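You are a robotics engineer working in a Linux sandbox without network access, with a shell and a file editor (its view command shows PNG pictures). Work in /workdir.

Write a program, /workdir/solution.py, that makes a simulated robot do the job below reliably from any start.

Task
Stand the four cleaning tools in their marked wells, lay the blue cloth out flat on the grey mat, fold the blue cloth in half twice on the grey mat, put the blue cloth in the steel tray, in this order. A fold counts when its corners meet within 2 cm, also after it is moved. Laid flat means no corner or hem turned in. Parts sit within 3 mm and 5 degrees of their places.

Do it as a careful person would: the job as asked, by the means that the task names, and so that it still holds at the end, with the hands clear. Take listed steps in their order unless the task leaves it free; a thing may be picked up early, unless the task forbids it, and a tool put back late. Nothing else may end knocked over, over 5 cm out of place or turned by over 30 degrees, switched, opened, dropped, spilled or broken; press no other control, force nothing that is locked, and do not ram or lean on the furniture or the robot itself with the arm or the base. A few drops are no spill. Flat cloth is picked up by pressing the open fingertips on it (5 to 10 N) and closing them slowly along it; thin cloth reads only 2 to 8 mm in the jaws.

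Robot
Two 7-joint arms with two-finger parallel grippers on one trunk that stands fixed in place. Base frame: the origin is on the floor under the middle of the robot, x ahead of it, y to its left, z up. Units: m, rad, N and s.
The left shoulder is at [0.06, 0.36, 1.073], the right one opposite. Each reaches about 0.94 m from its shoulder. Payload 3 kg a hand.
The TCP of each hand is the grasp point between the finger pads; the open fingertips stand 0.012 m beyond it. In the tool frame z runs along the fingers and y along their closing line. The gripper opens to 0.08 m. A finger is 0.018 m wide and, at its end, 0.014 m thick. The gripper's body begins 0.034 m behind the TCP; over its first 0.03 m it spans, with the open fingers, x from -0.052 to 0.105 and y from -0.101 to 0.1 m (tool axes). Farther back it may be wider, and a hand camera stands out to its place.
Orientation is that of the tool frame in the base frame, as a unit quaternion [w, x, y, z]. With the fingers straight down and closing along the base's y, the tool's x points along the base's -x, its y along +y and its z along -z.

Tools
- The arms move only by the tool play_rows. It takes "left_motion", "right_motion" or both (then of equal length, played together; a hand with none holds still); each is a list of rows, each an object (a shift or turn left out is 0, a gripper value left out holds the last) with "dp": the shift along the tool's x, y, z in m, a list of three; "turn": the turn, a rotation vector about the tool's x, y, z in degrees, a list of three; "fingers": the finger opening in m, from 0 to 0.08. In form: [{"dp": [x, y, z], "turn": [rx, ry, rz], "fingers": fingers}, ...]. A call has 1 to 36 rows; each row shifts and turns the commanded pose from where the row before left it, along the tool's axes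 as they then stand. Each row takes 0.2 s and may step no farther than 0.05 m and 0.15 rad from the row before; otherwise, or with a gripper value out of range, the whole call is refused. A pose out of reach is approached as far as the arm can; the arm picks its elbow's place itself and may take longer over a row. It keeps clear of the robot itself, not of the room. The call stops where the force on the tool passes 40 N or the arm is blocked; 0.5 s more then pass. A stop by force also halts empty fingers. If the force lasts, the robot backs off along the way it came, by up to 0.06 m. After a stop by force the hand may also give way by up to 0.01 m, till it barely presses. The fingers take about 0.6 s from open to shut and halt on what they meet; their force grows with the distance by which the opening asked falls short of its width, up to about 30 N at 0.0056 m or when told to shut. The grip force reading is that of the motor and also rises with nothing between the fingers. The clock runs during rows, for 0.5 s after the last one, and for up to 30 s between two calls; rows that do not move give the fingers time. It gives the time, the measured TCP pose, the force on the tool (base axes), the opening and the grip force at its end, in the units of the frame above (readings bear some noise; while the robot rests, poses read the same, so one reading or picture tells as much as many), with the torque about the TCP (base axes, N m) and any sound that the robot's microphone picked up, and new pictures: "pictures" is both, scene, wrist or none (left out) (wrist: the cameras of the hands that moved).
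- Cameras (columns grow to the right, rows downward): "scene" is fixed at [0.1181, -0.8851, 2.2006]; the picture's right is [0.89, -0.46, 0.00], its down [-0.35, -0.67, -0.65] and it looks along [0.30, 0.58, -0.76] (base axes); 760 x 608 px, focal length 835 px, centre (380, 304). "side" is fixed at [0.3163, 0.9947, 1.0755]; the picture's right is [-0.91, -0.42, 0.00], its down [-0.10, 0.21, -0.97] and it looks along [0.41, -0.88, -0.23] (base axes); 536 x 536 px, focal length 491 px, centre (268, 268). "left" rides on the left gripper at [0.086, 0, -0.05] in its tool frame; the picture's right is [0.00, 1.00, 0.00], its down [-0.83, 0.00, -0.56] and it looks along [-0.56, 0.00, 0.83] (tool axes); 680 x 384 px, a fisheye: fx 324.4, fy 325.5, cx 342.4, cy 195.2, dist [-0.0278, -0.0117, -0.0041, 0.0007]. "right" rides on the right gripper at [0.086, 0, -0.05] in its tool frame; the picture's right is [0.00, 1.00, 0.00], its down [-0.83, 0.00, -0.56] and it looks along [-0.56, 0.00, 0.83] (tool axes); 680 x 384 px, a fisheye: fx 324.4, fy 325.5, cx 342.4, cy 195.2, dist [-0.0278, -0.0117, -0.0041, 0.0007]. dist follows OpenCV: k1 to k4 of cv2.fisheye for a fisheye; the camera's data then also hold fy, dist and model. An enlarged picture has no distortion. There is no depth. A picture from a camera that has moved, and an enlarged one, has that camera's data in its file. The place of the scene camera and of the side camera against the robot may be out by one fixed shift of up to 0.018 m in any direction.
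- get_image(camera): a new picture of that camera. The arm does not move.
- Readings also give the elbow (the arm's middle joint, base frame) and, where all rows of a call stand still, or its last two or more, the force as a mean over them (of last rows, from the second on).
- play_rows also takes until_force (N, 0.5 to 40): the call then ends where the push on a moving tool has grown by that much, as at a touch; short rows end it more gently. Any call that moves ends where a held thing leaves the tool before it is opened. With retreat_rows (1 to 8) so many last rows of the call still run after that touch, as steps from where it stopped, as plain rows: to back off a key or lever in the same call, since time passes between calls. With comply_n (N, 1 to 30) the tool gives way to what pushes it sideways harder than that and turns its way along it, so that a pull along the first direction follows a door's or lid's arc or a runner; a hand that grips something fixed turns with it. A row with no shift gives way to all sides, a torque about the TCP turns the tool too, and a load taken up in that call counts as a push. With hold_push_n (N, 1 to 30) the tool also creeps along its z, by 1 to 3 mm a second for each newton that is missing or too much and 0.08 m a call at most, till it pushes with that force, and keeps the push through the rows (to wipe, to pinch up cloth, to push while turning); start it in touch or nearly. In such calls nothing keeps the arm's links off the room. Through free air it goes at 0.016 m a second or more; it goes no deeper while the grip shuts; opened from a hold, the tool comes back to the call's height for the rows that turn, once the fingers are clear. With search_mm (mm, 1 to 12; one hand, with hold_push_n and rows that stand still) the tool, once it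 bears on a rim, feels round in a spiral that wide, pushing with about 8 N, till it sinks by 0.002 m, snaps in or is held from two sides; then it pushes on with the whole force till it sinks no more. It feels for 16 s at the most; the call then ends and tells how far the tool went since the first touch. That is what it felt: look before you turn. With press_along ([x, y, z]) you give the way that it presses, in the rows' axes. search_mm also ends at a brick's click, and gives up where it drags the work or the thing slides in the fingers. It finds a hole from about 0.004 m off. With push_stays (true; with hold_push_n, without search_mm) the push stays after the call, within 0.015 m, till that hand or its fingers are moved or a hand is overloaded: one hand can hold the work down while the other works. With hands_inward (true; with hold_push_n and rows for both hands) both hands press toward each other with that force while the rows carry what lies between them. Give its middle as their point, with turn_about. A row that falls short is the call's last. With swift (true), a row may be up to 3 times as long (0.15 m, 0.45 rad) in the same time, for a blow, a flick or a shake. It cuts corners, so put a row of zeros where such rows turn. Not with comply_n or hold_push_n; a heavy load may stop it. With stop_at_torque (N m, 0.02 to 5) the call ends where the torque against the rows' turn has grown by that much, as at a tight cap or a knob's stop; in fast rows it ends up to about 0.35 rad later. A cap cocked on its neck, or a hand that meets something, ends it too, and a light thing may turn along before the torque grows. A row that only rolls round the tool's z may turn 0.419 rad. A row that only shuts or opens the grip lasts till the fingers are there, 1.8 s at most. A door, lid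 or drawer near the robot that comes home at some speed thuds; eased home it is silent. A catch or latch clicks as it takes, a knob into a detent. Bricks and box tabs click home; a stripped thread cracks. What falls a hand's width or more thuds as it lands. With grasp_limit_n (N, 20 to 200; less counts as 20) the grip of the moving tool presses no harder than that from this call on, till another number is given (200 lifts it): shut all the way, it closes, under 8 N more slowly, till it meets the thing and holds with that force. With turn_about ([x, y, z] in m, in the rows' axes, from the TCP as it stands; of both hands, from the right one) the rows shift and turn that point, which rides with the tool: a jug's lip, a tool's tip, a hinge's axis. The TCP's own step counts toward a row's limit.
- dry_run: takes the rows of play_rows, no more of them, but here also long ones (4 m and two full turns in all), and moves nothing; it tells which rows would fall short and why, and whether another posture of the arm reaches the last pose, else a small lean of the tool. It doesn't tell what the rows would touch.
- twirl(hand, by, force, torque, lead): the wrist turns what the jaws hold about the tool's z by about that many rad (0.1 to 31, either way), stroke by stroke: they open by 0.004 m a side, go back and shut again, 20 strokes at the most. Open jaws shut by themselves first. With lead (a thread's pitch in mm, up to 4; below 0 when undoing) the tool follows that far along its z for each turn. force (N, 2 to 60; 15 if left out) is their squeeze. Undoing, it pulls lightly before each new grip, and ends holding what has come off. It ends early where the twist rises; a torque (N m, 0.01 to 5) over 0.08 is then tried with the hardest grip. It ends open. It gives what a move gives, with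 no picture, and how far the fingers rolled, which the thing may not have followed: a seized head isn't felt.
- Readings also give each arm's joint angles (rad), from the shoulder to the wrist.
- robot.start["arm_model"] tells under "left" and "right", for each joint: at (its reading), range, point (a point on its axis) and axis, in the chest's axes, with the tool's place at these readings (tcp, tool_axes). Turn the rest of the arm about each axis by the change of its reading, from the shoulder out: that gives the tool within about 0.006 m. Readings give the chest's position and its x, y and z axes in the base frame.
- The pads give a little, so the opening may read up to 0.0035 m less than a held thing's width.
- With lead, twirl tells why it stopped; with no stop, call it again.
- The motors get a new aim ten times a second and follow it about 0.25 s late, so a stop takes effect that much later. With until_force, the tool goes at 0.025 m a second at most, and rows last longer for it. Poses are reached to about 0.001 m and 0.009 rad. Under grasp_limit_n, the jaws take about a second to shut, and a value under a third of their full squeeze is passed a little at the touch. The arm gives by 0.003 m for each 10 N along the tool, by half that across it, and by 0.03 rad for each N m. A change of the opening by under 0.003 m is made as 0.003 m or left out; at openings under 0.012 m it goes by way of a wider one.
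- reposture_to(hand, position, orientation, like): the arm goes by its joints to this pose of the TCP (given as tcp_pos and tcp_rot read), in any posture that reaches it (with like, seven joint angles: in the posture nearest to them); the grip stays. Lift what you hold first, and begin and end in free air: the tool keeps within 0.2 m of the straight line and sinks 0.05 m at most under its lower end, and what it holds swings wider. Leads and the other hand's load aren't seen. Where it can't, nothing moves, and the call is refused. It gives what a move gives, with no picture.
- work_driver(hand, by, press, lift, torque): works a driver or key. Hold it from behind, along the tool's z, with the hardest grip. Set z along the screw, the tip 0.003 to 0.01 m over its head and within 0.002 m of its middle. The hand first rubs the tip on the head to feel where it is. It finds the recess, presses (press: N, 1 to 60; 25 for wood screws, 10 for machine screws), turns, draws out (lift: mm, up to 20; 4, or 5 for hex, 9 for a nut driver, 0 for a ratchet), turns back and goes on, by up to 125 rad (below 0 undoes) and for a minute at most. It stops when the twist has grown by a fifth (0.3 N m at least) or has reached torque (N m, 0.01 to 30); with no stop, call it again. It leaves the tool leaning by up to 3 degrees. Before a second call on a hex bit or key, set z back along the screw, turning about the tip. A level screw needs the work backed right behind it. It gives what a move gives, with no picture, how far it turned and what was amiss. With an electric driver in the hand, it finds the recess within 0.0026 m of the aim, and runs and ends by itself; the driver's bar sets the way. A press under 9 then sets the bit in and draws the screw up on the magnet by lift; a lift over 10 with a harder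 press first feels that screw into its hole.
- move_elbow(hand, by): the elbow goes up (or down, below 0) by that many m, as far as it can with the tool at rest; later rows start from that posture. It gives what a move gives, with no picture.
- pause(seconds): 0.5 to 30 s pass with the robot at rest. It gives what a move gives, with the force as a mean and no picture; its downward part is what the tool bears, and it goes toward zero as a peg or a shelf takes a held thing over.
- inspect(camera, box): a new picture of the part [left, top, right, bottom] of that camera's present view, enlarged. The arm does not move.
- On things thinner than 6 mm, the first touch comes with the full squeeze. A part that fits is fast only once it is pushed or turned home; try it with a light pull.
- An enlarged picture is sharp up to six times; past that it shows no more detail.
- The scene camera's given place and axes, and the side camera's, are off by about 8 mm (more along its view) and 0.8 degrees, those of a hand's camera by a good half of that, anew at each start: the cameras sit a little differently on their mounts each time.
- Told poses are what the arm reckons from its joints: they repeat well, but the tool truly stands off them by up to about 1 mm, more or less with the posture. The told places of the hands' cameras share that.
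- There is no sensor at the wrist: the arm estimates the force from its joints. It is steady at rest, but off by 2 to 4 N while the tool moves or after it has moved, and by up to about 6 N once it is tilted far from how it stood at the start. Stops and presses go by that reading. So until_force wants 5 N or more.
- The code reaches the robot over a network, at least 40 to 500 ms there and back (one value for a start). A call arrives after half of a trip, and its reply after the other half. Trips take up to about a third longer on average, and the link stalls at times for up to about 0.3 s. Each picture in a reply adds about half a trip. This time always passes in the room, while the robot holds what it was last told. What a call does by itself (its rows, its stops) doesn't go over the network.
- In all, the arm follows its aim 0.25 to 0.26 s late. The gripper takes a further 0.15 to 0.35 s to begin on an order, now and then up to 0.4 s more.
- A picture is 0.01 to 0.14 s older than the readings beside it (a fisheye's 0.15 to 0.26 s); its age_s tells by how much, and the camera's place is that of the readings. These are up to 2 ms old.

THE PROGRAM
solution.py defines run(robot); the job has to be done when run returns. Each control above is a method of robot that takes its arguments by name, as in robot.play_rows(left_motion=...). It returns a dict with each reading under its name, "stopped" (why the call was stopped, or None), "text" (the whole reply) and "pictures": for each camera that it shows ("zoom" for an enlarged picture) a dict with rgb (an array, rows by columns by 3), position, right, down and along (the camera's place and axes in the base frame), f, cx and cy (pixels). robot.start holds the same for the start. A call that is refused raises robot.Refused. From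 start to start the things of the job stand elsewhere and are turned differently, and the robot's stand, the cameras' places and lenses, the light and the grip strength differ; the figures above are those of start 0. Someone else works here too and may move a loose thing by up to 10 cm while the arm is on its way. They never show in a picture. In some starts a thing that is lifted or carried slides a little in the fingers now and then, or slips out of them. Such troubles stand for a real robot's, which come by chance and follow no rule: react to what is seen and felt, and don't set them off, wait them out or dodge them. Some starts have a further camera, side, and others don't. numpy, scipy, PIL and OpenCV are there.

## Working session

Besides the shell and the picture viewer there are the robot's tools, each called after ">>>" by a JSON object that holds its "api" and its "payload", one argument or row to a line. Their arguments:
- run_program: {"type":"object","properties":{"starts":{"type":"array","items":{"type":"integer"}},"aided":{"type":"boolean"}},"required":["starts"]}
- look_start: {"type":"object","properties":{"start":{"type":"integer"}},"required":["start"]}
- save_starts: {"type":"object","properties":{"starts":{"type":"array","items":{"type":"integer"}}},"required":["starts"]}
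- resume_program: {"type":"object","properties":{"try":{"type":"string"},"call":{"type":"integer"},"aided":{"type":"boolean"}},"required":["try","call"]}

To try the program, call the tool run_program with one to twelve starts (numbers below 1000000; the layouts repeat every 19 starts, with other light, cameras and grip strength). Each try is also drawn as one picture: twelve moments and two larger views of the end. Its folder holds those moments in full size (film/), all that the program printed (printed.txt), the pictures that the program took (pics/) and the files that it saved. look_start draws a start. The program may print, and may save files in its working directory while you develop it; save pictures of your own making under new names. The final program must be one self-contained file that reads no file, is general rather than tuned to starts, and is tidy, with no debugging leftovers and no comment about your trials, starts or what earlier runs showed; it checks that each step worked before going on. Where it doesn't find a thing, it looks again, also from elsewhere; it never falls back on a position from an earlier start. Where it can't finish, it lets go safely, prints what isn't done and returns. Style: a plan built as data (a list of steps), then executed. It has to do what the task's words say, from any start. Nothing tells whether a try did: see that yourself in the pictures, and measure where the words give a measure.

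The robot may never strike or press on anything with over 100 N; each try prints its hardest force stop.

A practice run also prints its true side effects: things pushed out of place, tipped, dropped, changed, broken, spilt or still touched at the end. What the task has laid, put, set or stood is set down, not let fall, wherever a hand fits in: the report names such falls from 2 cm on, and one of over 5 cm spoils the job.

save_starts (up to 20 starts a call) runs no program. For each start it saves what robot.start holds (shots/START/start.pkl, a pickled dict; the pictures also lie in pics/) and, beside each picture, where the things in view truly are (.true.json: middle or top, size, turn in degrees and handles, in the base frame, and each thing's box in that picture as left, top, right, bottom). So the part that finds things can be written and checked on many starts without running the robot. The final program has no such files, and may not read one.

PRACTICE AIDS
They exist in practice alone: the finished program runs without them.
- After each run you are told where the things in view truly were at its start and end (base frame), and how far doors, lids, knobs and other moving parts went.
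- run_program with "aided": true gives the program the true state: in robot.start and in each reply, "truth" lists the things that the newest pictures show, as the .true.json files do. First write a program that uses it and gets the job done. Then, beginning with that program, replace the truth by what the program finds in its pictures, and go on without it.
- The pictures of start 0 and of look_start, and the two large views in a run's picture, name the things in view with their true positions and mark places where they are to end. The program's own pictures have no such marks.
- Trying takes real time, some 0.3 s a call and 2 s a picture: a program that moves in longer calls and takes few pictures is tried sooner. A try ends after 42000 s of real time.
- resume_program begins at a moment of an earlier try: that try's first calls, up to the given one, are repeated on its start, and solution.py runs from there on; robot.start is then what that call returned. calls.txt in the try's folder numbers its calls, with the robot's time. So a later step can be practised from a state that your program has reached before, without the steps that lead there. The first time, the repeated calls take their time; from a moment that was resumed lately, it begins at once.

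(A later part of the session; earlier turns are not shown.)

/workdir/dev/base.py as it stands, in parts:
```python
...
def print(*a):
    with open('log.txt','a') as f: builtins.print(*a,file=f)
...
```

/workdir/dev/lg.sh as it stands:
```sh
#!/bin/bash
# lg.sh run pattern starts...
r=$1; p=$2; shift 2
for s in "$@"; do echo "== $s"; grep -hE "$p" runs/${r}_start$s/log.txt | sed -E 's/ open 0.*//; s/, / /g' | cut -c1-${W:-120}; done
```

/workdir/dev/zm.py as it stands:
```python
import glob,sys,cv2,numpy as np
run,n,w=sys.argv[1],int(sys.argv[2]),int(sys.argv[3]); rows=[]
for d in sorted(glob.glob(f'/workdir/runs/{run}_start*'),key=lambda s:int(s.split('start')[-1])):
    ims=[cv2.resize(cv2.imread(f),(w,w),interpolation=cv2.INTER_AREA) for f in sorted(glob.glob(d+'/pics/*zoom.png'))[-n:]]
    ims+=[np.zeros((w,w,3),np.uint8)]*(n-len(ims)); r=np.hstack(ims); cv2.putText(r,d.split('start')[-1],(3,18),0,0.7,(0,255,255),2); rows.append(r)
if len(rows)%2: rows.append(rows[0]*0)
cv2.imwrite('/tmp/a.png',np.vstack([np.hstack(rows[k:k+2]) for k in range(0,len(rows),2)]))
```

>>> {"api": "run_program", "payload": {
  "starts": [7,8,9,11,5,12,14,18,15,17,16,1],
  "aided": true
}}

```text
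start 7: the program ran to its end; ended at 128 s after 56 calls; force stops 1, the hardest at 40 N; side effects: none; picture: runs/016_start7/film.png
truly, at the start (base frame, m): dust blower middle [0.524, 0.376, 0.797], turned -86.0 degrees; dropper bottle middle [0.614, 0.437, 0.785], turned 36.0 degrees; swab tube middle [0.744, 0.397, 0.789], turned -72.0 degrees; lens brush middle [0.681, 0.405, 0.791], turned -58.0 degrees; blue cloth middle [0.537, -0.288, 0.746], its own corners [[0.483, -0.405, 0.741], [0.641, -0.425, 0.741], [0.52, -0.208, 0.749], [0.447, -0.144, 0.741]], 51% lying open; grey mat top [0.618, 0.065, 0.742], turned -90.0 degrees; steel tray top [0.763, -0.26, 0.744], turned -90.0 degrees; steel tray middle [0.763, -0.26, 0.752], turned -90.0 degrees
truly, at the end (base frame, m): dust blower middle [0.524, 0.376, 0.797], turned -86.0 degrees; dropper bottle middle [0.614, 0.437, 0.785], turned 36.0 degrees; swab tube middle [0.744, 0.397, 0.789], turned -72.0 degrees; lens brush middle [0.681, 0.405, 0.791], turned -58.0 degrees; blue cloth middle [0.78, -0.238, 0.749], its own corners [[0.79, -0.154, 0.774], [0.805, -0.158, 0.764], [0.817, -0.165, 0.767], [0.803, -0.175, 0.765]], 27% lying open; grey mat top [0.618, 0.065, 0.742], turned -90.0 degrees; steel tray top [0.763, -0.26, 0.744], turned -90.0 degrees; steel tray middle [0.763, -0.26, 0.752], turned -90.0 degrees; thumb nut middle [0.618, 0.598, 0.746], turned 90.0 degrees; thumb nut middle [0.688, 0.598, 0.746], turned 90.0 degrees; thumb nut middle [0.758, 0.598, 0.746], turned 90.0 degrees; cooling plate middle [0.643, 0.698, 0.745], turned -90.0 degrees; glass trap chamber middle [0.833, 0.598, 0.775], turned -90.0 degrees

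start 8: the program ran to its end; ended at 129 s after 57 calls; force stops 0; side effects: none; picture: runs/016_start8/film.png
truly, at the start (base frame, m): dust blower middle [0.487, 0.431, 0.797], turned 128.0 degrees; dropper bottle middle [0.734, 0.407, 0.785], turned 43.0 degrees; swab tube middle [0.601, 0.435, 0.789], turned -103.0 degrees; lens brush middle [0.631, 0.381, 0.791], turned -92.0 degrees; blue cloth middle [0.497, -0.282, 0.746], its own corners [[0.449, -0.404, 0.741], [0.609, -0.413, 0.741], [0.475, -0.204, 0.749], [0.398, -0.144, 0.741]], 51% lying open; grey mat top [0.618, 0.065, 0.742], turned -90.0 degrees; steel tray top [0.763, -0.26, 0.744], turned -90.0 degrees; thumb nut middle [0.618, 0.598, 0.746], turned 90.0 degrees; steel tray middle [0.763, -0.26, 0.752], turned -90.0 degrees; thumb nut middle [0.688, 0.598, 0.746], turned 90.0 degrees; thumb nut middle [0.758, 0.598, 0.746], turned 90.0 degrees
truly, at the end (base frame, m): dust blower middle [0.487, 0.431, 0.797], turned 128.0 degrees; dropper bottle middle [0.734, 0.407, 0.785], turned 43.0 degrees; swab tube middle [0.601, 0.435, 0.789], turned -103.0 degrees; lens brush middle [0.631, 0.381, 0.791], turned -92.0 degrees; blue cloth middle [0.605, 0.094, 0.751], its own corners [[0.577, 0.179, 0.756], [0.636, 0.178, 0.743], [0.621, 0.191, 0.743], [0.625, 0.165, 0.754]], 28% lying open; grey mat top [0.618, 0.065, 0.742], turned -90.0 degrees; steel tray top [0.763, -0.26, 0.744], turned -90.0 degrees; steel tray middle [0.763, -0.26, 0.752], turned -90.0 degrees; thumb nut middle [0.618, 0.598, 0.746], turned 90.0 degrees; thumb nut middle [0.688, 0.598, 0.746], turned 90.0 degrees; thumb nut middle [0.758, 0.598, 0.746], turned 90.0 degrees; cooling plate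 middle [0.643, 0.698, 0.745], turned -90.0 degrees

start 9: the program ran to its end; ended at 133 s after 59 calls; force stops 1, the hardest at 42 N; side effects: none; picture: runs/016_start9/film.png
truly, at the start (base frame, m): dust blower middle [0.561, 0.563, 0.797], turned -99.0 degrees; dropper bottle middle [0.784, 0.497, 0.785], turned -113.0 degrees; swab tube middle [0.84, 0.432, 0.789], turned -56.0 degrees; lens brush middle [0.601, 0.491, 0.791], turned -64.0 degrees; blue cloth middle [0.548, -0.184, 0.746], its own corners [[0.459, -0.277, 0.741], [0.601, -0.348, 0.741], [0.558, -0.103, 0.749], [0.511, -0.019, 0.741]], 51% lying open; grey mat top [0.668, 0.165, 0.742], turned -90.0 degrees; steel tray top [0.813, -0.16, 0.744], turned -90.0 degrees; steel tray middle [0.813, -0.16, 0.752], turned -90.0 degrees; thumb nut middle [0.668, 0.698, 0.746], turned 90.0 degrees
truly, at the end (base frame, m): dust blower middle [0.561, 0.563, 0.797], turned -99.0 degrees; dropper bottle middle [0.784, 0.497, 0.785], turned -113.0 degrees; swab tube middle [0.84, 0.432, 0.789], turned -56.0 degrees; lens brush middle [0.601, 0.491, 0.791], turned -64.0 degrees; blue cloth middle [0.677, 0.217, 0.745], its own corners [[0.658, 0.312, 0.746], [0.661, 0.309, 0.743], [0.671, 0.296, 0.746], [0.676, 0.285, 0.748]], 28% lying open; grey mat top [0.668, 0.165, 0.742], turned -90.0 degrees; steel tray top [0.813, -0.16, 0.744], turned -90.0 degrees; steel tray middle [0.813, -0.16, 0.752], turned -90.0 degrees; thumb nut middle [0.668, 0.698, 0.746], turned 90.0 degrees; thumb nut middle [0.738, 0.698, 0.746], turned 90.0 degrees; thumb nut middle [0.808, 0.698, 0.746], turned 90.0 degrees; cooling plate middle [0.693, 0.797, 0.745], turned -90.0 degrees

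start 11: the program ran to its end; ended at 135 s after 54 calls; force stops 0; side effects: none; picture: runs/016_start11/film.png
truly, at the start (base frame, m): dust blower middle [0.499, 0.408, 0.797], turned 115.0 degrees; dropper bottle middle [0.567, 0.418, 0.785], turned 75.0 degrees; swab tube middle [0.844, 0.401, 0.789], turned -60.0 degrees; lens brush middle [0.719, 0.486, 0.791], turned -106.0 degrees; blue cloth middle [0.551, -0.213, 0.746], its own corners [[0.476, -0.318, 0.741], [0.627, -0.367, 0.741], [0.552, -0.127, 0.746], [0.489, -0.054, 0.743]], 51% lying open; grey mat top [0.668, 0.115, 0.742], turned -90.0 degrees; steel tray top [0.813, -0.21, 0.744], turned -90.0 degrees; steel tray middle [0.813, -0.21, 0.752], turned -90.0 degrees; thumb nut middle [0.668, 0.648, 0.746], turned 90.0 degrees; thumb nut middle [0.738, 0.648, 0.746], turned 90.0 degrees
truly, at the end (base frame, m): dust blower middle [0.499, 0.408, 0.797], turned 115.0 degrees; dropper bottle middle [0.567, 0.418, 0.785], turned 75.0 degrees; swab tube middle [0.844, 0.401, 0.789], turned -60.0 degrees; lens brush middle [0.719, 0.486, 0.791], turned -106.0 degrees; blue cloth middle [0.828, -0.194, 0.747], its own corners [[0.877, -0.115, 0.745], [0.877, -0.115, 0.745], [0.898, -0.135, 0.751], [0.883, -0.129, 0.757]], 28% lying open; grey mat top [0.668, 0.115, 0.742], turned -90.0 degrees; steel tray top [0.813, -0.21, 0.744], turned -90.0 degrees; steel tray middle [0.813, -0.21, 0.752], turned -90.0 degrees; thumb nut middle [0.668, 0.648, 0.746], turned 90.0 degrees; thumb nut middle [0.738, 0.648, 0.746], turned 90.0 degrees; thumb nut middle [0.808, 0.648, 0.746], turned 90.0 degrees; cooling plate middle [0.693, 0.748, 0.745], turned -90.0 degrees

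start 5: the program ran to its end; ended at 138 s after 54 calls; force stops 0; side effects: none; picture: runs/016_start5/film.png
truly, at the start (base frame, m): dust blower middle [0.397, 0.436, 0.797], turned -87.0 degrees; dropper bottle middle [0.774, 0.473, 0.785], turned 68.0 degrees; swab tube middle [0.562, 0.49, 0.789], turned -58.0 degrees; lens brush middle [0.464, 0.42, 0.791], turned -97.0 degrees; blue cloth middle [0.434, -0.216, 0.746], its own corners [[0.363, -0.328, 0.741], [0.521, -0.365, 0.741], [0.426, -0.135, 0.749], [0.362, -0.062, 0.741]], 51% lying open; grey mat top [0.568, 0.115, 0.742], turned -90.0 degrees; steel tray top [0.713, -0.21, 0.744], turned -90.0 degrees; steel tray middle [0.713, -0.21, 0.752], turned -90.0 degrees
truly, at the end (base frame, m): dust blower middle [0.397, 0.436, 0.797], turned -87.0 degrees; dropper bottle middle [0.774, 0.473, 0.785], turned 68.0 degrees; swab tube middle [0.562, 0.49, 0.789], turned -58.0 degrees; lens brush middle [0.464, 0.42, 0.791], turned -97.0 degrees; blue cloth middle [0.72, -0.2, 0.747], its own corners [[0.768, -0.118, 0.745], [0.767, -0.122, 0.745], [0.77, -0.132, 0.753], [0.771, -0.131, 0.751]], 27% lying open; grey mat top [0.568, 0.115, 0.742], turned -90.0 degrees; steel tray top [0.713, -0.21, 0.744], turned -90.0 degrees; steel tray middle [0.713, -0.21, 0.752], turned -90.0 degrees; thumb nut middle [0.568, 0.648, 0.746], turned 90.0 degrees; thumb nut middle [0.638, 0.648, 0.746], turned 90.0 degrees; thumb nut middle [0.708, 0.648, 0.746], turned 90.0 degrees; cooling plate middle [0.593, 0.747, 0.745], turned -90.0 degrees

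start 12: the program ran to its end; ended at 123 s after 54 calls; force stops 1, the hardest at 40 N; side effects: none; picture: runs/016_start12/film.png
truly, at the start (base frame, m): dust blower middle [0.453, 0.434, 0.797], turned -16.0 degrees; dropper bottle middle [0.854, 0.445, 0.785], turned -27.0 degrees; swab tube middle [0.583, 0.458, 0.789], turned -114.0 degrees; lens brush middle [0.531, 0.45, 0.791], turned -123.0 degrees; blue cloth middle [0.454, -0.252, 0.746], its own corners [[0.364, -0.344, 0.741], [0.505, -0.417, 0.741], [0.465, -0.172, 0.749], [0.418, -0.086, 0.741]], 51% lying open; grey mat top [0.568, 0.115, 0.742], turned -90.0 degrees; steel tray top [0.713, -0.21, 0.744], turned -90.0 degrees; steel tray middle [0.713, -0.21, 0.752], turned -90.0 degrees; thumb nut middle [0.568, 0.648, 0.746], turned 90.0 degrees; thumb nut middle [0.638, 0.648, 0.746], turned 90.0 degrees
truly, at the end (base frame, m): dust blower middle [0.453, 0.434, 0.797], turned -16.0 degrees; dropper bottle middle [0.854, 0.445, 0.785], turned -27.0 degrees; swab tube middle [0.583, 0.458, 0.789], turned -114.0 degrees; lens brush middle [0.531, 0.45, 0.791], turned -123.0 degrees; blue cloth middle [0.712, -0.2, 0.751], its own corners [[0.752, -0.108, 0.765], [0.767, -0.135, 0.745], [0.742, -0.125, 0.76], [0.725, -0.119, 0.752]], 25% lying open; grey mat top [0.568, 0.115, 0.742], turned -90.0 degrees; steel tray top [0.713, -0.21, 0.744], turned -90.0 degrees; steel tray middle [0.713, -0.21, 0.752], turned -90.0 degrees; thumb nut middle [0.568, 0.648, 0.746], turned 90.0 degrees; thumb nut middle [0.638, 0.648, 0.746], turned 90.0 degrees; thumb nut middle [0.708, 0.648, 0.746], turned 90.0 degrees; cooling plate middle [0.593, 0.747, 0.745], turned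 -90.0 degrees

start 14: the program ran to its end; ended at 130 s after 57 calls; force stops 0; side effects: none; picture: runs/016_start14/film.png
truly, at the start (base frame, m): dust blower middle [0.789, 0.495, 0.797], turned -8.0 degrees; dropper bottle middle [0.702, 0.55, 0.785], turned 155.0 degrees; swab tube middle [0.646, 0.509, 0.789], turned -107.0 degrees; lens brush middle [0.524, 0.487, 0.791], turned -70.0 degrees; blue cloth middle [0.539, -0.182, 0.746], its own corners [[0.468, -0.293, 0.741], [0.624, -0.333, 0.741], [0.533, -0.1, 0.749], [0.469, -0.028, 0.741]], 51% lying open; grey mat top [0.618, 0.165, 0.742], turned -90.0 degrees; steel tray top [0.763, -0.16, 0.744], turned -90.0 degrees; thumb nut middle [0.618, 0.698, 0.746], turned 90.0 degrees; thumb nut middle [0.688, 0.698, 0.746], turned 90.0 degrees; steel tray middle [0.763, -0.16, 0.752], turned -90.0 degrees; thumb nut middle [0.758, 0.698, 0.746], turned 90.0 degrees
truly, at the end (base frame, m): dust blower middle [0.789, 0.495, 0.797], turned -8.0 degrees; dropper bottle middle [0.702, 0.55, 0.785], turned 155.0 degrees; swab tube middle [0.646, 0.509, 0.789], turned -107.0 degrees; lens brush middle [0.524, 0.487, 0.791], turned -70.0 degrees; blue cloth middle [0.643, 0.041, 0.753], its own corners [[0.582, 0.13, 0.743], [0.58, 0.088, 0.743], [0.591, 0.097, 0.754], [0.595, 0.09, 0.749]], 26% lying open; grey mat top [0.618, 0.165, 0.742], turned -90.0 degrees; steel tray top [0.763, -0.16, 0.744], turned -90.0 degrees; steel tray middle [0.763, -0.16, 0.752], turned -90.0 degrees; thumb nut middle [0.618, 0.698, 0.746], turned 90.0 degrees; thumb nut middle [0.688, 0.698, 0.746], turned 90.0 degrees; leaflet middle [0.921, 0.233, 0.873], turned -88.0 degrees

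start 18: the program ran to its end; ended at 131 s after 59 calls; force stops 1, the hardest at 42 N; side effects: none; picture: runs/016_start18/film.png
truly, at the start (base frame, m): dust blower middle [0.717, 0.352, 0.797], turned -40.0 degrees; dropper bottle middle [0.74, 0.433, 0.785], turned 156.0 degrees; swab tube middle [0.602, 0.435, 0.789], turned -95.0 degrees; lens brush middle [0.535, 0.392, 0.791], turned -89.0 degrees; blue cloth middle [0.418, -0.266, 0.746], its own corners [[0.351, -0.378, 0.741], [0.507, -0.414, 0.741], [0.409, -0.185, 0.749], [0.344, -0.113, 0.741]], 51% lying open; grey mat top [0.568, 0.065, 0.742], turned -90.0 degrees; steel tray top [0.713, -0.26, 0.744], turned -90.0 degrees; steel tray middle [0.713, -0.26, 0.752], turned -90.0 degrees; thumb nut middle [0.568, 0.598, 0.746], turned 90.0 degrees
truly, at the end (base frame, m): dust blower middle [0.717, 0.352, 0.797], turned -40.0 degrees; dropper bottle middle [0.74, 0.433, 0.785], turned 156.0 degrees; swab tube middle [0.602, 0.435, 0.789], turned -95.0 degrees; lens brush middle [0.535, 0.392, 0.791], turned -89.0 degrees; blue cloth middle [0.694, -0.228, 0.755], its own corners [[0.664, -0.095, 0.745], [0.67, -0.113, 0.742], [0.805, -0.28, 0.753], [0.718, -0.229, 0.764]], 40% lying open; grey mat top [0.568, 0.065, 0.742], turned -90.0 degrees; steel tray top [0.713, -0.26, 0.744], turned -90.0 degrees; steel tray middle [0.713, -0.26, 0.752], turned -90.0 degrees; thumb nut middle [0.568, 0.598, 0.746], turned 90.0 degrees; thumb nut middle [0.638, 0.598, 0.746], turned 90.0 degrees; thumb nut middle [0.708, 0.598, 0.746], turned 90.0 degrees; leaflet middle [0.893, 0.114, 0.873], turned -89.0 degrees

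start 15: the program ran to its end; ended at 123 s after 54 calls; force stops 0; side effects: none; picture: runs/016_start15/film.png
truly, at the start (base frame, m): dust blower middle [0.574, 0.466, 0.797], turned -129.0 degrees; dropper bottle middle [0.662, 0.485, 0.785], turned -38.0 degrees; swab tube middle [0.71, 0.428, 0.789], turned -74.0 degrees; lens brush middle [0.731, 0.468, 0.791], turned -92.0 degrees; blue cloth middle [0.546, -0.241, 0.746], its own corners [[0.464, -0.341, 0.741], [0.613, -0.4, 0.741], [0.55, -0.159, 0.749], [0.495, -0.079, 0.741]], 51% lying open; grey mat top [0.668, 0.115, 0.742], turned -90.0 degrees; steel tray top [0.813, -0.21, 0.744], turned -90.0 degrees; thumb nut middle [0.668, 0.648, 0.746], turned 90.0 degrees; thumb nut middle [0.738, 0.648, 0.746], turned 90.0 degrees; steel tray middle [0.813, -0.21, 0.752], turned -90.0 degrees
truly, at the end (base frame, m): dust blower middle [0.574, 0.466, 0.797], turned -129.0 degrees; dropper bottle middle [0.662, 0.485, 0.785], turned -38.0 degrees; swab tube middle [0.71, 0.428, 0.789], turned -74.0 degrees; lens brush middle [0.731, 0.468, 0.791], turned -92.0 degrees; blue cloth middle [0.669, 0.147, 0.751], its own corners [[0.663, 0.218, 0.743], [0.668, 0.221, 0.743], [0.699, 0.232, 0.749], [0.679, 0.207, 0.766]], 28% lying open; grey mat top [0.668, 0.115, 0.742], turned -90.0 degrees; steel tray top [0.813, -0.21, 0.744], turned -90.0 degrees; steel tray middle [0.813, -0.21, 0.752], turned -90.0 degrees; thumb nut middle [0.668, 0.648, 0.746], turned 90.0 degrees; thumb nut middle [0.738, 0.648, 0.746], turned 90.0 degrees; thumb nut middle [0.808, 0.648, 0.746], turned 90.0 degrees; glass trap chamber middle [0.883, 0.648, 0.775], turned -90.0 degrees

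start 17: the program ran to its end; ended at 115 s after 54 calls; force stops 0; side effects: none; picture: runs/016_start17/film.png
truly, at the start (base frame, m): dust blower middle [0.543, 0.456, 0.797], turned -177.0 degrees; dropper bottle middle [0.867, 0.434, 0.785], turned 131.0 degrees; swab tube middle [0.728, 0.469, 0.789], turned -97.0 degrees; lens brush middle [0.618, 0.47, 0.791], turned -86.0 degrees; blue cloth middle [0.555, -0.252, 0.746], its own corners [[0.478, -0.358, 0.741], [0.631, -0.408, 0.741], [0.553, -0.17, 0.749], [0.495, -0.093, 0.741]], 51% lying open; grey mat top [0.668, 0.115, 0.742], turned -90.0 degrees; steel tray top [0.813, -0.21, 0.744], turned -90.0 degrees; thumb nut middle [0.668, 0.648, 0.746], turned 90.0 degrees; thumb nut middle [0.738, 0.648, 0.746], turned 90.0 degrees; thumb nut middle [0.808, 0.648, 0.746], turned 90.0 degrees; cooling plate middle [0.693, 0.747, 0.745], turned -90.0 degrees; steel tray middle [0.813, -0.21, 0.752], turned -90.0 degrees
truly, at the end (base frame, m): dust blower middle [0.543, 0.456, 0.797], turned -177.0 degrees; dropper bottle middle [0.867, 0.434, 0.785], turned 131.0 degrees; swab tube middle [0.728, 0.469, 0.789], turned -97.0 degrees; lens brush middle [0.618, 0.47, 0.791], turned -86.0 degrees; blue cloth middle [0.679, 0.012, 0.746], its own corners [[0.625, 0.094, 0.743], [0.641, 0.092, 0.743], [0.64, 0.084, 0.751], [0.635, 0.081, 0.755]], 27% lying open; grey mat top [0.668, 0.115, 0.742], turned -90.0 degrees; steel tray top [0.813, -0.21, 0.744], turned -90.0 degrees; steel tray middle [0.813, -0.21, 0.752], turned -90.0 degrees; thumb nut middle [0.668, 0.648, 0.746], turned 90.0 degrees; thumb nut middle [0.738, 0.648, 0.746], turned 90.0 degrees; leaflet middle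 [1.013, 0.22, 0.873], turned -93.0 degrees; thumb nut middle [0.808, 0.648, 0.746], turned 90.0 degrees

start 16: the program ran to its end; ended at 124 s after 56 calls; force stops 1, the hardest at 40 N; side effects: none; picture: runs/016_start16/film.png
truly, at the start (base frame, m): dust blower middle [0.798, 0.401, 0.797], turned -98.0 degrees; dropper bottle middle [0.575, 0.422, 0.785], turned -39.0 degrees; swab tube middle [0.715, 0.407, 0.789], turned -115.0 degrees; lens brush middle [0.655, 0.399, 0.791], turned -92.0 degrees; blue cloth middle [0.564, -0.316, 0.746], its own corners [[0.494, -0.427, 0.741], [0.649, -0.465, 0.741], [0.557, -0.234, 0.748], [0.493, -0.161, 0.741]], 51% lying open; grey mat top [0.668, 0.065, 0.742], turned -90.0 degrees; steel tray top [0.813, -0.26, 0.744], turned -90.0 degrees; steel tray middle [0.813, -0.26, 0.752], turned -90.0 degrees
truly, at the end (base frame, m): dust blower middle [0.798, 0.401, 0.797], turned -98.0 degrees; dropper bottle middle [0.575, 0.422, 0.785], turned -39.0 degrees; swab tube middle [0.715, 0.407, 0.789], turned -115.0 degrees; lens brush middle [0.655, 0.399, 0.791], turned -92.0 degrees; blue cloth middle [0.828, -0.256, 0.748], its own corners [[0.873, -0.177, 0.745], [0.868, -0.18, 0.745], [0.913, -0.222, 0.745], [0.896, -0.188, 0.746]], 29% lying open; grey mat top [0.668, 0.065, 0.742], turned -90.0 degrees; steel tray top [0.813, -0.26, 0.744], turned -90.0 degrees; steel tray middle [0.813, -0.26, 0.752], turned -90.0 degrees; thumb nut middle [0.738, 0.598, 0.746], turned 90.0 degrees; cooling plate middle [0.693, 0.697, 0.745], turned -90.0 degrees; glass trap chamber middle [0.883, 0.598, 0.775], turned -90.0 degrees

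start 1: the program ran to its end; ended at 134 s after 61 calls; force stops 1, the hardest at 41 N; side effects: none; picture: runs/016_start1/film.png
truly, at the start (base frame, m): dust blower middle [0.792, 0.562, 0.797], turned 124.0 degrees; dropper bottle middle [0.695, 0.59, 0.785], turned -121.0 degrees; swab tube middle [0.73, 0.542, 0.789], turned -91.0 degrees; lens brush middle [0.694, 0.522, 0.791], turned -84.0 degrees; blue cloth middle [0.565, -0.153, 0.746], its own corners [[0.492, -0.26, 0.741], [0.644, -0.306, 0.741], [0.561, -0.072, 0.749], [0.501, 0.004, 0.741]], 51% lying open; grey mat top [0.668, 0.215, 0.742], turned -90.0 degrees; steel tray top [0.813, -0.11, 0.744], turned -90.0 degrees; steel tray middle [0.813, -0.11, 0.752], turned -90.0 degrees
truly, at the end (base frame, m): dust blower middle [0.792, 0.562, 0.797], turned 124.0 degrees; dropper bottle middle [0.695, 0.59, 0.785], turned -121.0 degrees; swab tube middle [0.73, 0.542, 0.789], turned -91.0 degrees; lens brush middle [0.694, 0.522, 0.791], turned -84.0 degrees; blue cloth middle [0.637, 0.245, 0.749], its own corners [[0.647, 0.329, 0.743], [0.647, 0.324, 0.743], [0.659, 0.325, 0.766], [0.661, 0.323, 0.75]], 25% lying open; grey mat top [0.668, 0.215, 0.742], turned -90.0 degrees; steel tray top [0.813, -0.11, 0.744], turned -90.0 degrees; steel tray middle [0.813, -0.11, 0.752], turned -90.0 degrees; thumb nut middle [0.668, 0.748, 0.746], turned 90.0 degrees; thumb nut middle [0.738, 0.748, 0.746], turned 90.0 degrees; thumb nut middle [0.808, 0.748, 0.746], turned 90.0 degrees; cooling plate middle [0.693, 0.847, 0.745], turned -90.0 degrees
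```

```bash
cd /workdir; dev/lg.sh 016 '^(var|REL (before|closed|hang|leg1|FOLD2|closed3|mid|hang3|TRAY) |CRASH)' 7 8 9 11 5 12 14 18 15 17 16 1 | sed 's/REL //'; python dev/zm.py 016 4 230
```

```text
== 7
var (0.035 'free' 0 0.8)
before u [0 0 15 -15] v [-273 -275 0 0] z [2 3 0 9] max 276
closed u [-1 0 -3 -14] v [-274 -277 -15 -35] z [2 4 26 14] max 262
hang u [52 66 28 18] v [-39 -40 -17 -37] z [0 0 264 251] max 268
leg1 u [68 73 27 19] v [-43 -58 -176 -195] z [1 0 140 126] max 203
FOLD2 u [56 66 86 65] v [-22 -34 -43 -54] z [3 0 4 10] max 37
closed3 u [61 70 89 67] v [96 83 71 61] z [2 0 2 9] max 38
mid u [45 53 69 45] v [-50 -64 -79 -85] z [2 0 6 10] max 37
TRAY u [27 42 54 40] v [106 102 95 85] z [31 21 24 22] max 30
== 8
var (0.035 'push' 0 0.83)
before u [-3 3 11 -11] v [-279 -274 2 -2] z [0 0 0 12] max 281
closed u [-3 3 12 -9] v [-278 -274 -24 -32] z [0 0 7 14] max 254
hang u [49 21 47 22] v [-20 -61 -14 -18] z [11 23 266 274] max 264
leg1 u [41 78 44 15] v [-25 -72 -189 -196] z [12 1 123 117] max 202
FOLD2 u [42 78 79 62] v [-27 -72 -52 -69] z [12 0 0 10] max 60
closed3 u [44 84 83 67] v [97 54 73 52] z [13 0 0 11] max 60
mid u [44 84 83 67] v [97 54 73 52] z [13 0 0 11] max 60
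TRAY u [-186 -127 -142 -138] v [439 438 451 425] z [13 0 0 11] max 60
== 9
var (0.035 'free' 0 0)
before u [1 -1 3 -3] v [-272 -276 -1 1] z [4 3 6 5] max 277
closed u [1 -2 -5 -8] v [-272 -277 -24 -33] z [4 3 7 6] max 253
hang u [70 57 30 23] v [-27 -49 -28 -34] z [4 0 242 239] max 244
leg1 u [69 68 29 22] v [-44 -47 -187 -192] z [3 0 118 114] max 191
FOLD2 u [66 66 64 59] v [-28 -32 -49 -60] z [3 0 3 5] max 33
closed3 u [67 67 64 60] v [86 82 66 54] z [3 0 3 5] max 33
hang3 u [70 70 68 63] v [76 72 56 44] z [3 0 3 5] max 33
TRAY u [-155 -152 -142 -137] v [472 469 456 445] z [3 0 3 5] max 33
== 11
var (0.025 'push' 0 0.8)
before u [2 -2 8 -8] v [-271 -276 0 0] z [4 3 6 8] max 277
closed u [0 -3 -3 -21] v [-270 -275 -36 -35] z [4 3 25 22] max 241
hang u [36 35 29 11] v [-16 -28 -23 -21] z [10 11 285 282] max 275
leg1 u [35 37 25 8] v [-28 -31 -198 -197] z [0 0 138 135] max 219
FOLD2 u [35 35 48 38] v [-22 -25 -24 -23] z [0 0 13 11] max 18
closed3 u [73 74 87 75] v [76 73 72 75] z [0 0 10 10] max 18
mid u [78 78 92 80] v [-88 -92 -109 -99] z [0 0 7 11] max 26
TRAY u [64 64 85 70] v [95 95 75 81] z [2 2 8 14] max 30
== 5
var (0.025 'free' 0 0.83)
before u [1 -1 3 -3] v [-275 -277 -1 1] z [4 5 7 5] max 278
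closed u [2 0 -9 -8] v [-275 -276 -34 -35] z [5 5 6 -1] max 242
hang u [42 36 22 21] v [-22 -28 -20 -20] z [10 13 268 261] max 259
leg1 u [38 36 21 21] v [-33 -42 -194 -194] z [0 0 119 112] max 201
FOLD2 u [38 36 40 40] v [-29 -39 -39 -36] z [0 0 7 3] max 12
closed3 u [77 76 79 80] v [76 67 69 72] z [0 0 6 3] max 10
mid u [66 63 62 63] v [-109 -118 -120 -117] z [0 0 7 4] max 14
TRAY u [55 54 57 58] v [92 88 78 79] z [2 2 10 8] max 16
== 12
var (0.025 'push' 0 0)
before u [0 0 1 -1] v [-279 -276 0 0] z [0 3 7 5] max 279
closed u [4 4 4 -10] v [-274 -271 -35 -35] z [0 4 15 4] max 239
hang u [9 27 34 18] v [-35 -48 -22 -21] z [0 11 280 270] max 281
leg1 u [26 32 34 18] v [-20 -33 -194 -195] z [2 0 130 120] max 215
FOLD2 u [24 33 33 34] v [-17 -33 -26 -28] z [6 0 22 13] max 23
closed3 u [31 43 43 44] v [95 81 85 84] z [6 0 13 8] max 20
hang3 u [47 61 32 15] v [11 0 29 29] z [5 22 26 22] max 54
TRAY u [39 54 29 12] v [102 75 85 91] z [22 2 17 9] max 45
== 14
var (0.035 'free' -0.052 0.8)
before u [1 -1 4 -4] v [-272 -278 -1 1] z [4 5 6 6] max 279
closed u [0 -1 -10 -10] v [-264 -269 -28 -28] z [4 5 8 1] max 242
hang u [38 25 22 21] v [27 23 -13 -11] z [15 15 269 263] max 258
leg1 u [35 -10 21 21] v [-2 -16 -187 -185] z [0 0 121 115] max 222
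FOLD2 u [38 -3 15 8] v [-5 -17 -22 -25] z [0 0 13 3] max 43
closed3 u [96 55 72 65] v [72 62 57 54] z [0 0 9 2] max 42
mid u [-8 -38 -25 -26] v [-16 -42 -44 -51] z [0 0 12 6] max 40
TRAY u [-181 -183 -172 -168] v [290 248 257 250] z [0 0 11 6] max 42
== 18
var (0.035 'push' -0.052 0.82)
before u [-1 1 3 -3] v [-273 -277 0 0] z [0 2 6 4] max 277
closed u [1 4 -1 -5] v [-275 -278 -29 -30] z [1 2 8 1] max 249
hang u [-2 1 26 22] v [-283 -288 -45 -47] z [1 2 55 48] max 249
leg1 u [37 39 29 24] v [-149 -150 -195 -196] z [0 1 60 53] max 76
FOLD2 u [39 39 14 -3] v [-153 -157 -238 -207] z [0 0 9 2] max 89
closed3 u [70 70 44 25] v [65 61 -34 16] z [0 0 21 6] max 105
mid u [21 21 10 -31] v [-12 -18 -116 -76] z [0 0 29 29] max 109
TRAY u [-49 -43 92 5] v [165 147 -20 31] z [2 -1 10 21] max 233
== 15
var (0.025 'free' -0.052 0.8)
before u [-1 1 15 -15] v [-272 -276 0 0] z [0 10 0 8] max 277
closed u [2 3 -7 -20] v [-265 -270 -23 -35] z [0 10 28 10] max 247
hang u [44 46 35 11] v [-47 -55 -20 -20] z [3 14 286 270] max 285
leg1 u [52 58 34 10] v [-64 -66 -196 -195] z [0 0 137 123] max 191
FOLD2 u [50 55 84 52] v [-62 -63 -76 -80] z [0 0 7 23] max 38
closed3 u [63 69 99 67] v [73 71 56 53] z [0 0 7 23] max 40
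mid u [64 69 99 67] v [72 71 56 53] z [0 0 6 23] max 39
TRAY u [-150 -145 -114 -134] v [428 431 442 417] z [0 0 6 23] max 39
== 17
var (0.025 'push' -0.052 0.82)
before u [2 -2 3 -3] v [-274 -278 -1 1] z [5 4 7 6] max 279
closed u [7 4 -18 -18] v [-269 -272 -34 -34] z [5 4 15 12] max 239
hang u [7 6 13 13] v [-4 -24 -19 -19] z [9 10 277 274] max 269
leg1 u [-1 5 12 12] v [-35 -51 -193 -193] z [1 0 128 125] max 203
FOLD2 u [-2 2 3 -8] v [-36 -52 -48 -47] z [0 0 12 11] max 18
closed3 u [82 84 80 73] v [81 65 66 69] z [0 0 12 12] max 19
mid u [-9 1 -4 -11] v [-12 -24 -27 -27] z [0 0 10 12] max 19
TRAY u [-188 -172 -173 -178] v [304 302 294 291] z [0 0 8 12] max 20
== 16
var (0.035 'free' 0.04 0.81)
before u [1 -1 2 -2] v [-274 -277 0 0] z [4 4 7 6] max 277
closed u [1 -1 -15 -9] v [-274 -277 -23 -34] z [4 4 21 10] max 255
hang u [59 56 18 24] v [-28 -37 -25 -34] z [3 0 254 241] max 257
leg1 u [53 54 15 21] v [-43 -46 -184 -192] z [0 0 136 122] max 200
FOLD2 u [50 50 63 61] v [-26 -28 -38 -47] z [0 0 0 0] max 24
closed3 u [67 68 81 79] v [88 84 77 67] z [0 0 0 0] max 24
mid u [112 109 115 110] v [-92 -94 -118 -111] z [0 0 0 2] max 26
TRAY u [60 55 100 83] v [83 80 38 72] z [2 2 2 3] max 62
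== 1
var (0.035 'push' 0.04 0.81)
before u [2 -2 4 -4] v [-278 -276 0 0] z [2 3 7 5] max 278
closed u [0 -6 -18 -8] v [-276 -274 -35 -34] z [2 4 21 8] max 243
hang u [37 32 14 23] v [-73 -71 -37 -37] z [0 1 256 240] max 260
leg1 u [32 28 13 23] v [-39 -44 -194 -194] z [0 0 135 119] max 206
FOLD2 u [34 31 40 40] v [-40 -44 -51 -54] z [0 0 23 7] max 26
closed3 u [73 70 79 79] v [70 67 59 56] z [0 0 23 7] max 26
mid u [73 70 79 79] v [70 67 59 56] z [0 0 23 7] max 26
TRAY u [-166 -166 -154 -152] v [439 434 435 433] z [0 0 23 7] max 26
```

View /tmp/a.png

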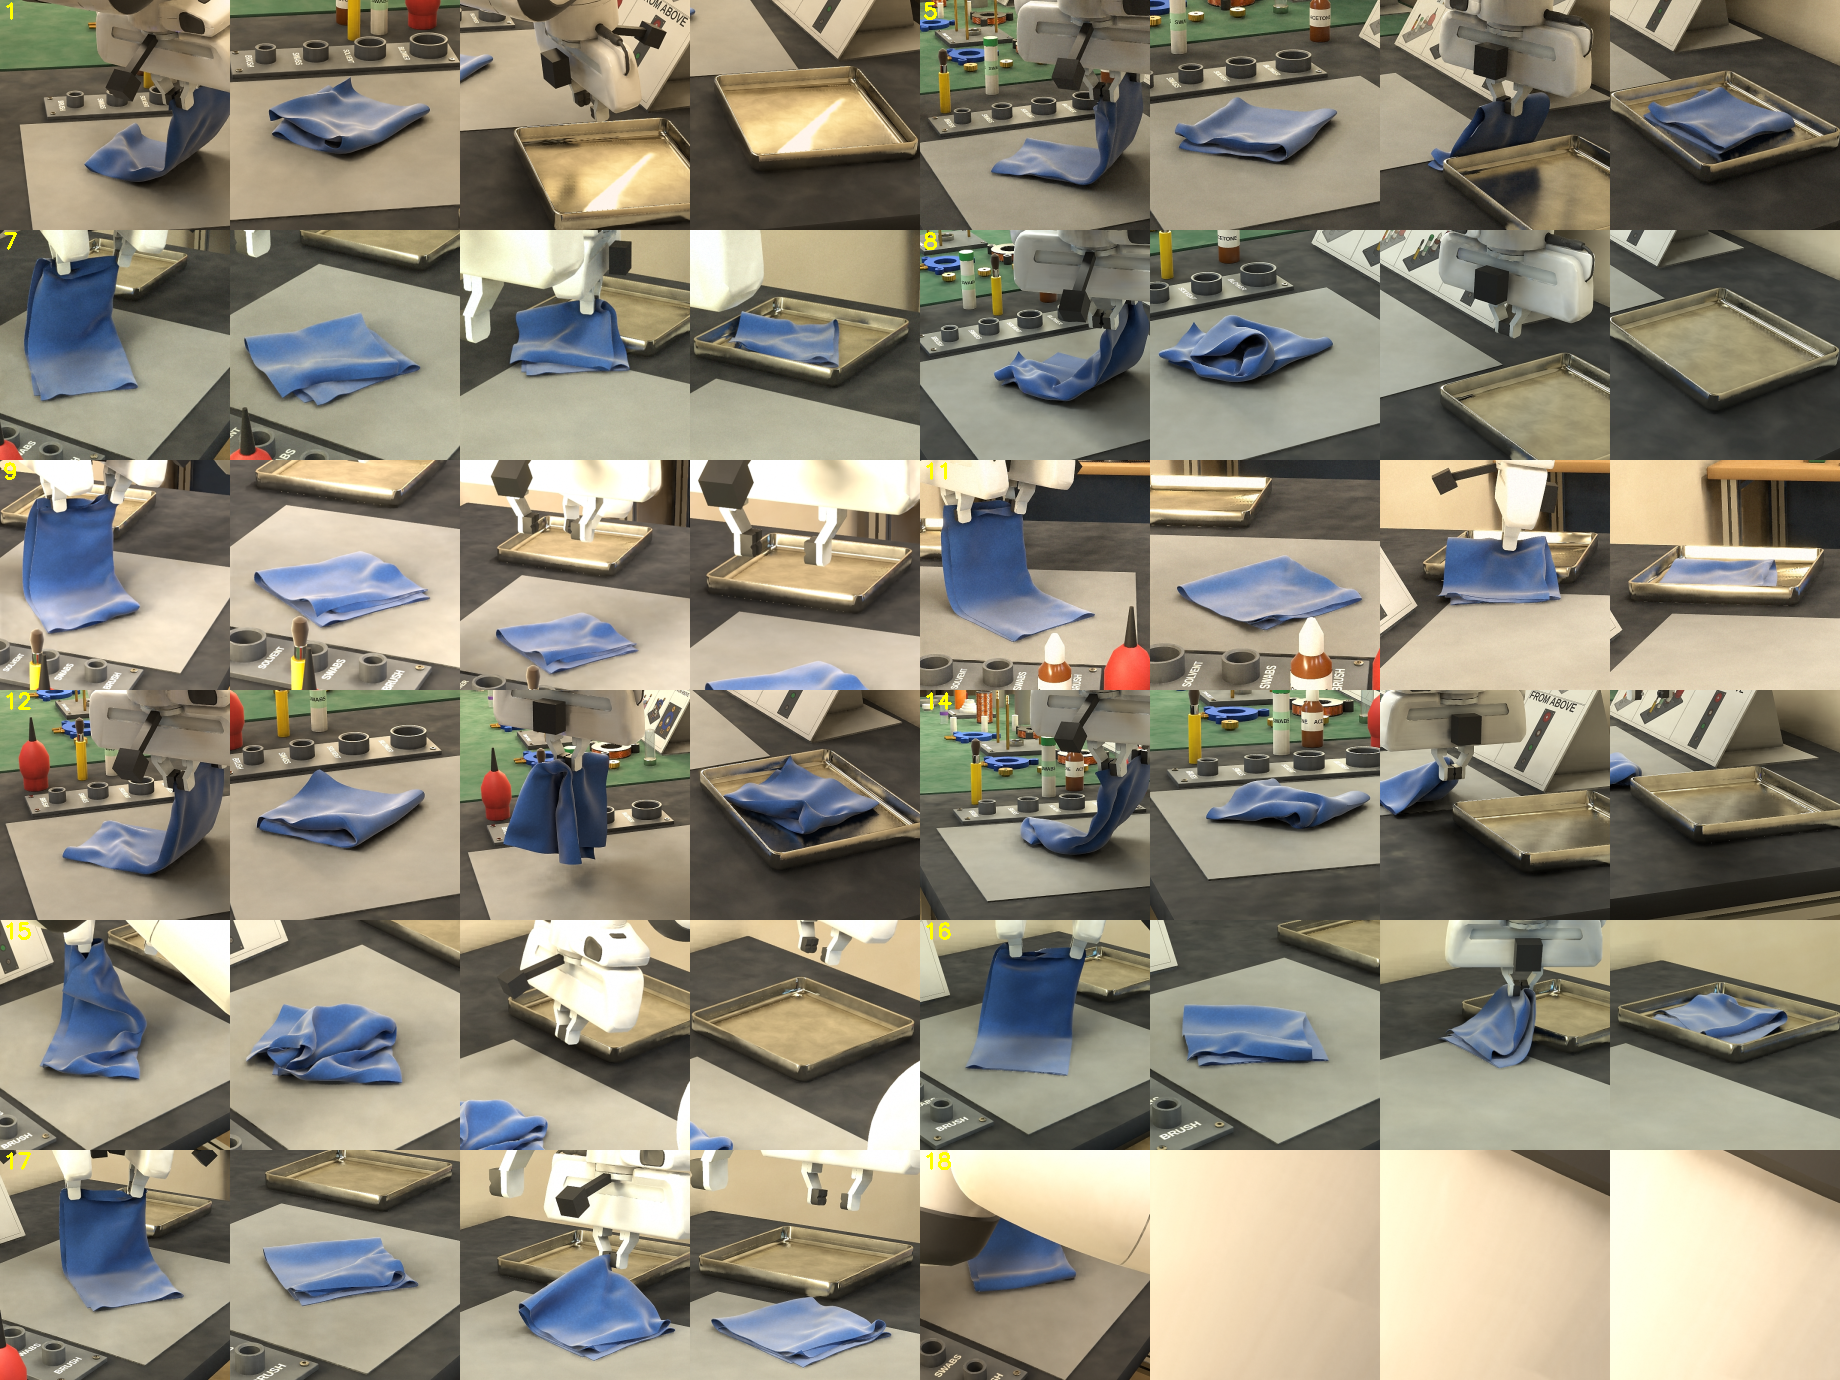

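```bash
cd /workdir; python - <<'EOF'
import glob,re,ast,numpy as np
for d in sorted(glob.glob('runs/01[46]_start*')):
    L=open(d+'/log.txt').read().split('\n'); out={}; stops=[]
    for i,l in enumerate(L):
        m=re.match(r'\[.*?\] +(\w+):',l)
        if m:
            c=next((x for x in L[i+1:i+4] if x.strip().startswith('cloth')),None)
            if c: out.setdefault(m.group(1),[]).append((np.array(ast.literal_eval(re.search(r'\[\[.*\]\]',c).group(0)))*1000,l))
            if m.group(1)=='stop' and 'force' in l: stops.append(re.search(r't=([\d.]+)',l).group(1)+' '+l.split('STOP')[1][12:75])
    try:
        F=out['FLAT'][0][0]; H=out['hang'][0][0]; A=out['laid1'][0][0]; cl=out['close'][-1][0]; pr=out['press'][-1][0]
        n=lambda a,b: int(np.linalg.norm(a-b))
        print(d[5:],'sides',n(F[0],F[1]),n(F[3],F[2]),'hems',n(F[0],F[3]),n(F[1],F[2]),'closemove',(cl-pr)[:,0].round().astype(int),'hang z',(H[:,2]-743).astype(int),'dy',int(H[2,1]-H[3,1]),'laid',n(A[0],A[1]),n(A[3],A[2]),re.findall(r' o([\d.]+)',out['close'][-1][1]),stops)
    except Exception as e: print(d,e)
EOF
```

```text
014_start0 sides 262 269 hems 268 275 closemove [ 14 -18 -17  18] hang z [11 10  6 12] dy 0 laid 12 8 ['0.002', '0.002'] []
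014_start1 sides 262 264 hems 269 274 closemove [ 14 -15 -17  15] hang z [ 6  8  7 14] dy -1 laid 5 5 ['0.0023', '0.0074'] ['109.5 row 10 (right hand): the force on the tool passed its limit at ']
014_start11 sides 265 251 hems 268 276 closemove [ 17 -18 -17   9] hang z [ 8 10  6 17] dy 1 laid 4 18 ['0.002', '0.002'] []
014_start12 sides 262 265 hems 268 275 closemove [ 12 -18 -16  17] hang z [11 12  5 12] dy -2 laid 3 28 ['0.0018', '0.0018'] ['20.5 row 9 (right hand): the force on the tool passed its limit at 4']
014_start14 sides 263 267 hems 268 276 closemove [ 14 -18 -17  17] hang z [10  9  5 12] dy -1 laid 4 6 ['0.0019', '0.0019'] ['119.1 row 10 (right hand): the force on the tool passed its limit at ']
014_start15 sides 267 266 hems 272 275 closemove [ 14 -17 -17  16] hang z [ 7 11  5 11] dy 1 laid 3 5 ['0.0019', '0.0019'] ['113.9 row 10 (right hand): the force on the tool passed its limit at ']
014_start2 sides 259 263 hems 270 275 closemove [ 13 -18 -16  15] hang z [12 12  4 11] dy -1 laid 4 3 ['0.002', '0.0019'] []
014_start3 sides 248 267 hems 264 275 closemove [ 13 -33 -17  15] hang z [29 10  4 11] dy 2 laid 23 8 ['0.002', '0.002'] ['97.2 row 10 (right hand): the force on the tool passed its limit at ']
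014_start5 sides 263 264 hems 271 276 closemove [ 13 -18 -16  15] hang z [ 9 10  7 13] dy -3 laid 2 7 ['0.002', '0.002'] []
014_start7 sides 266 266 hems 265 276 closemove [ 16 -17 -17  17] hang z [ 9 10  5 11] dy -1 laid 6 6 ['0.0021', '0.0021'] []
014_start8 sides 265 267 hems 269 276 closemove [ 15 -16 -17  17] hang z [ 8  8  6 14] dy 2 laid 1 6 ['0.0021', '0.0021'] ['110.1 row 10 (left hand): the force on the tool passed its limit at 4']
014_start9 sides 254 266 hems 270 276 closemove [ 11 -14 -17  16] hang z [24  5  5 12] dy 9 laid 20 13 ['0.0021', '0.0088'] []
016_start1 sides 258 263 hems 267 276 closemove [  5 -18 -14  17] hang z [ 4  8  9 15] dy -1 laid 6 7 ['0.0032', '0.0023'] ['94.0 row 11 (right hand): the force on the tool passed its limit at ']
016_start11 sides 265 266 hems 264 275 closemove [ 15 -17 -16  17] hang z [ 8  9  4 11] dy 1 laid 6 16 ['0.002', '0.002'] []
016_start12 sides 268 264 hems 273 275 closemove [ 14 -18 -16  14] hang z [ 7  9  8 12] dy -1 laid 3 4 ['0.0021', '0.0018'] ['20.5 row 10 (right hand): the force on the tool passed its limit at ']
016_start14 sides 262 263 hems 269 275 closemove [ 14 -18 -16  14] hang z [10  9  4 11] dy -3 laid 5 7 ['0.0019', '0.0019'] []
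016_start15 sides 248 269 hems 262 274 closemove [  4 -17 -16  18] hang z [16 11  5 11] dy 2 laid 10 31 ['0.0023', '0.0023'] []
016_start16 sides 263 265 hems 269 275 closemove [ 14 -18 -17  15] hang z [ 9  9  5 10] dy -1 laid 3 4 ['0.0023', '0.0022'] ['90.6 row 12 (right hand): the force on the tool passed its limit at ']
016_start17 sides 264 266 hems 269 276 closemove [ 13 -18 -16  15] hang z [ 9 10  6 12] dy 0 laid 4 6 ['0.002', '0.002'] []
016_start18 sides 266 263 hems 263 275 closemove [ 17 -18 -16  14] hang z [ 8 11  5 11] dy -1 laid 5 6 ['0.0018', '0.0018'] ['91.8 row 4 (right hand): the force on the tool passed its limit at 4']
016_start5 sides 261 265 hems 270 275 closemove [ 11 -18 -16  16] hang z [10 11  7 13] dy -2 laid 2 5 ['0.0023', '0.0023'] []
016_start7 sides 252 266 hems 266 275 closemove [  3 -18 -17  17] hang z [10 11  6 12] dy -1 laid 2 32 ['0.0021', '0.0021'] ['90.7 row 12 (left hand): the force on the tool passed its limit at 4']
016_start8 sides 243 268 hems 260 275 closemove [ -2 -17 -17  19] hang z [11 10  6 12] dy 5 laid 10 25 ['0.0021', '0.0021'] []
016_start9 sides 263 262 hems 268 275 closemove [ 13 -18 -17  12] hang z [ 9  9  6 13] dy -2 laid 5 7 ['0.0021', '0.0021'] ['92.5 row 12 (left hand): the force on the tool passed its limit at 4']
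```

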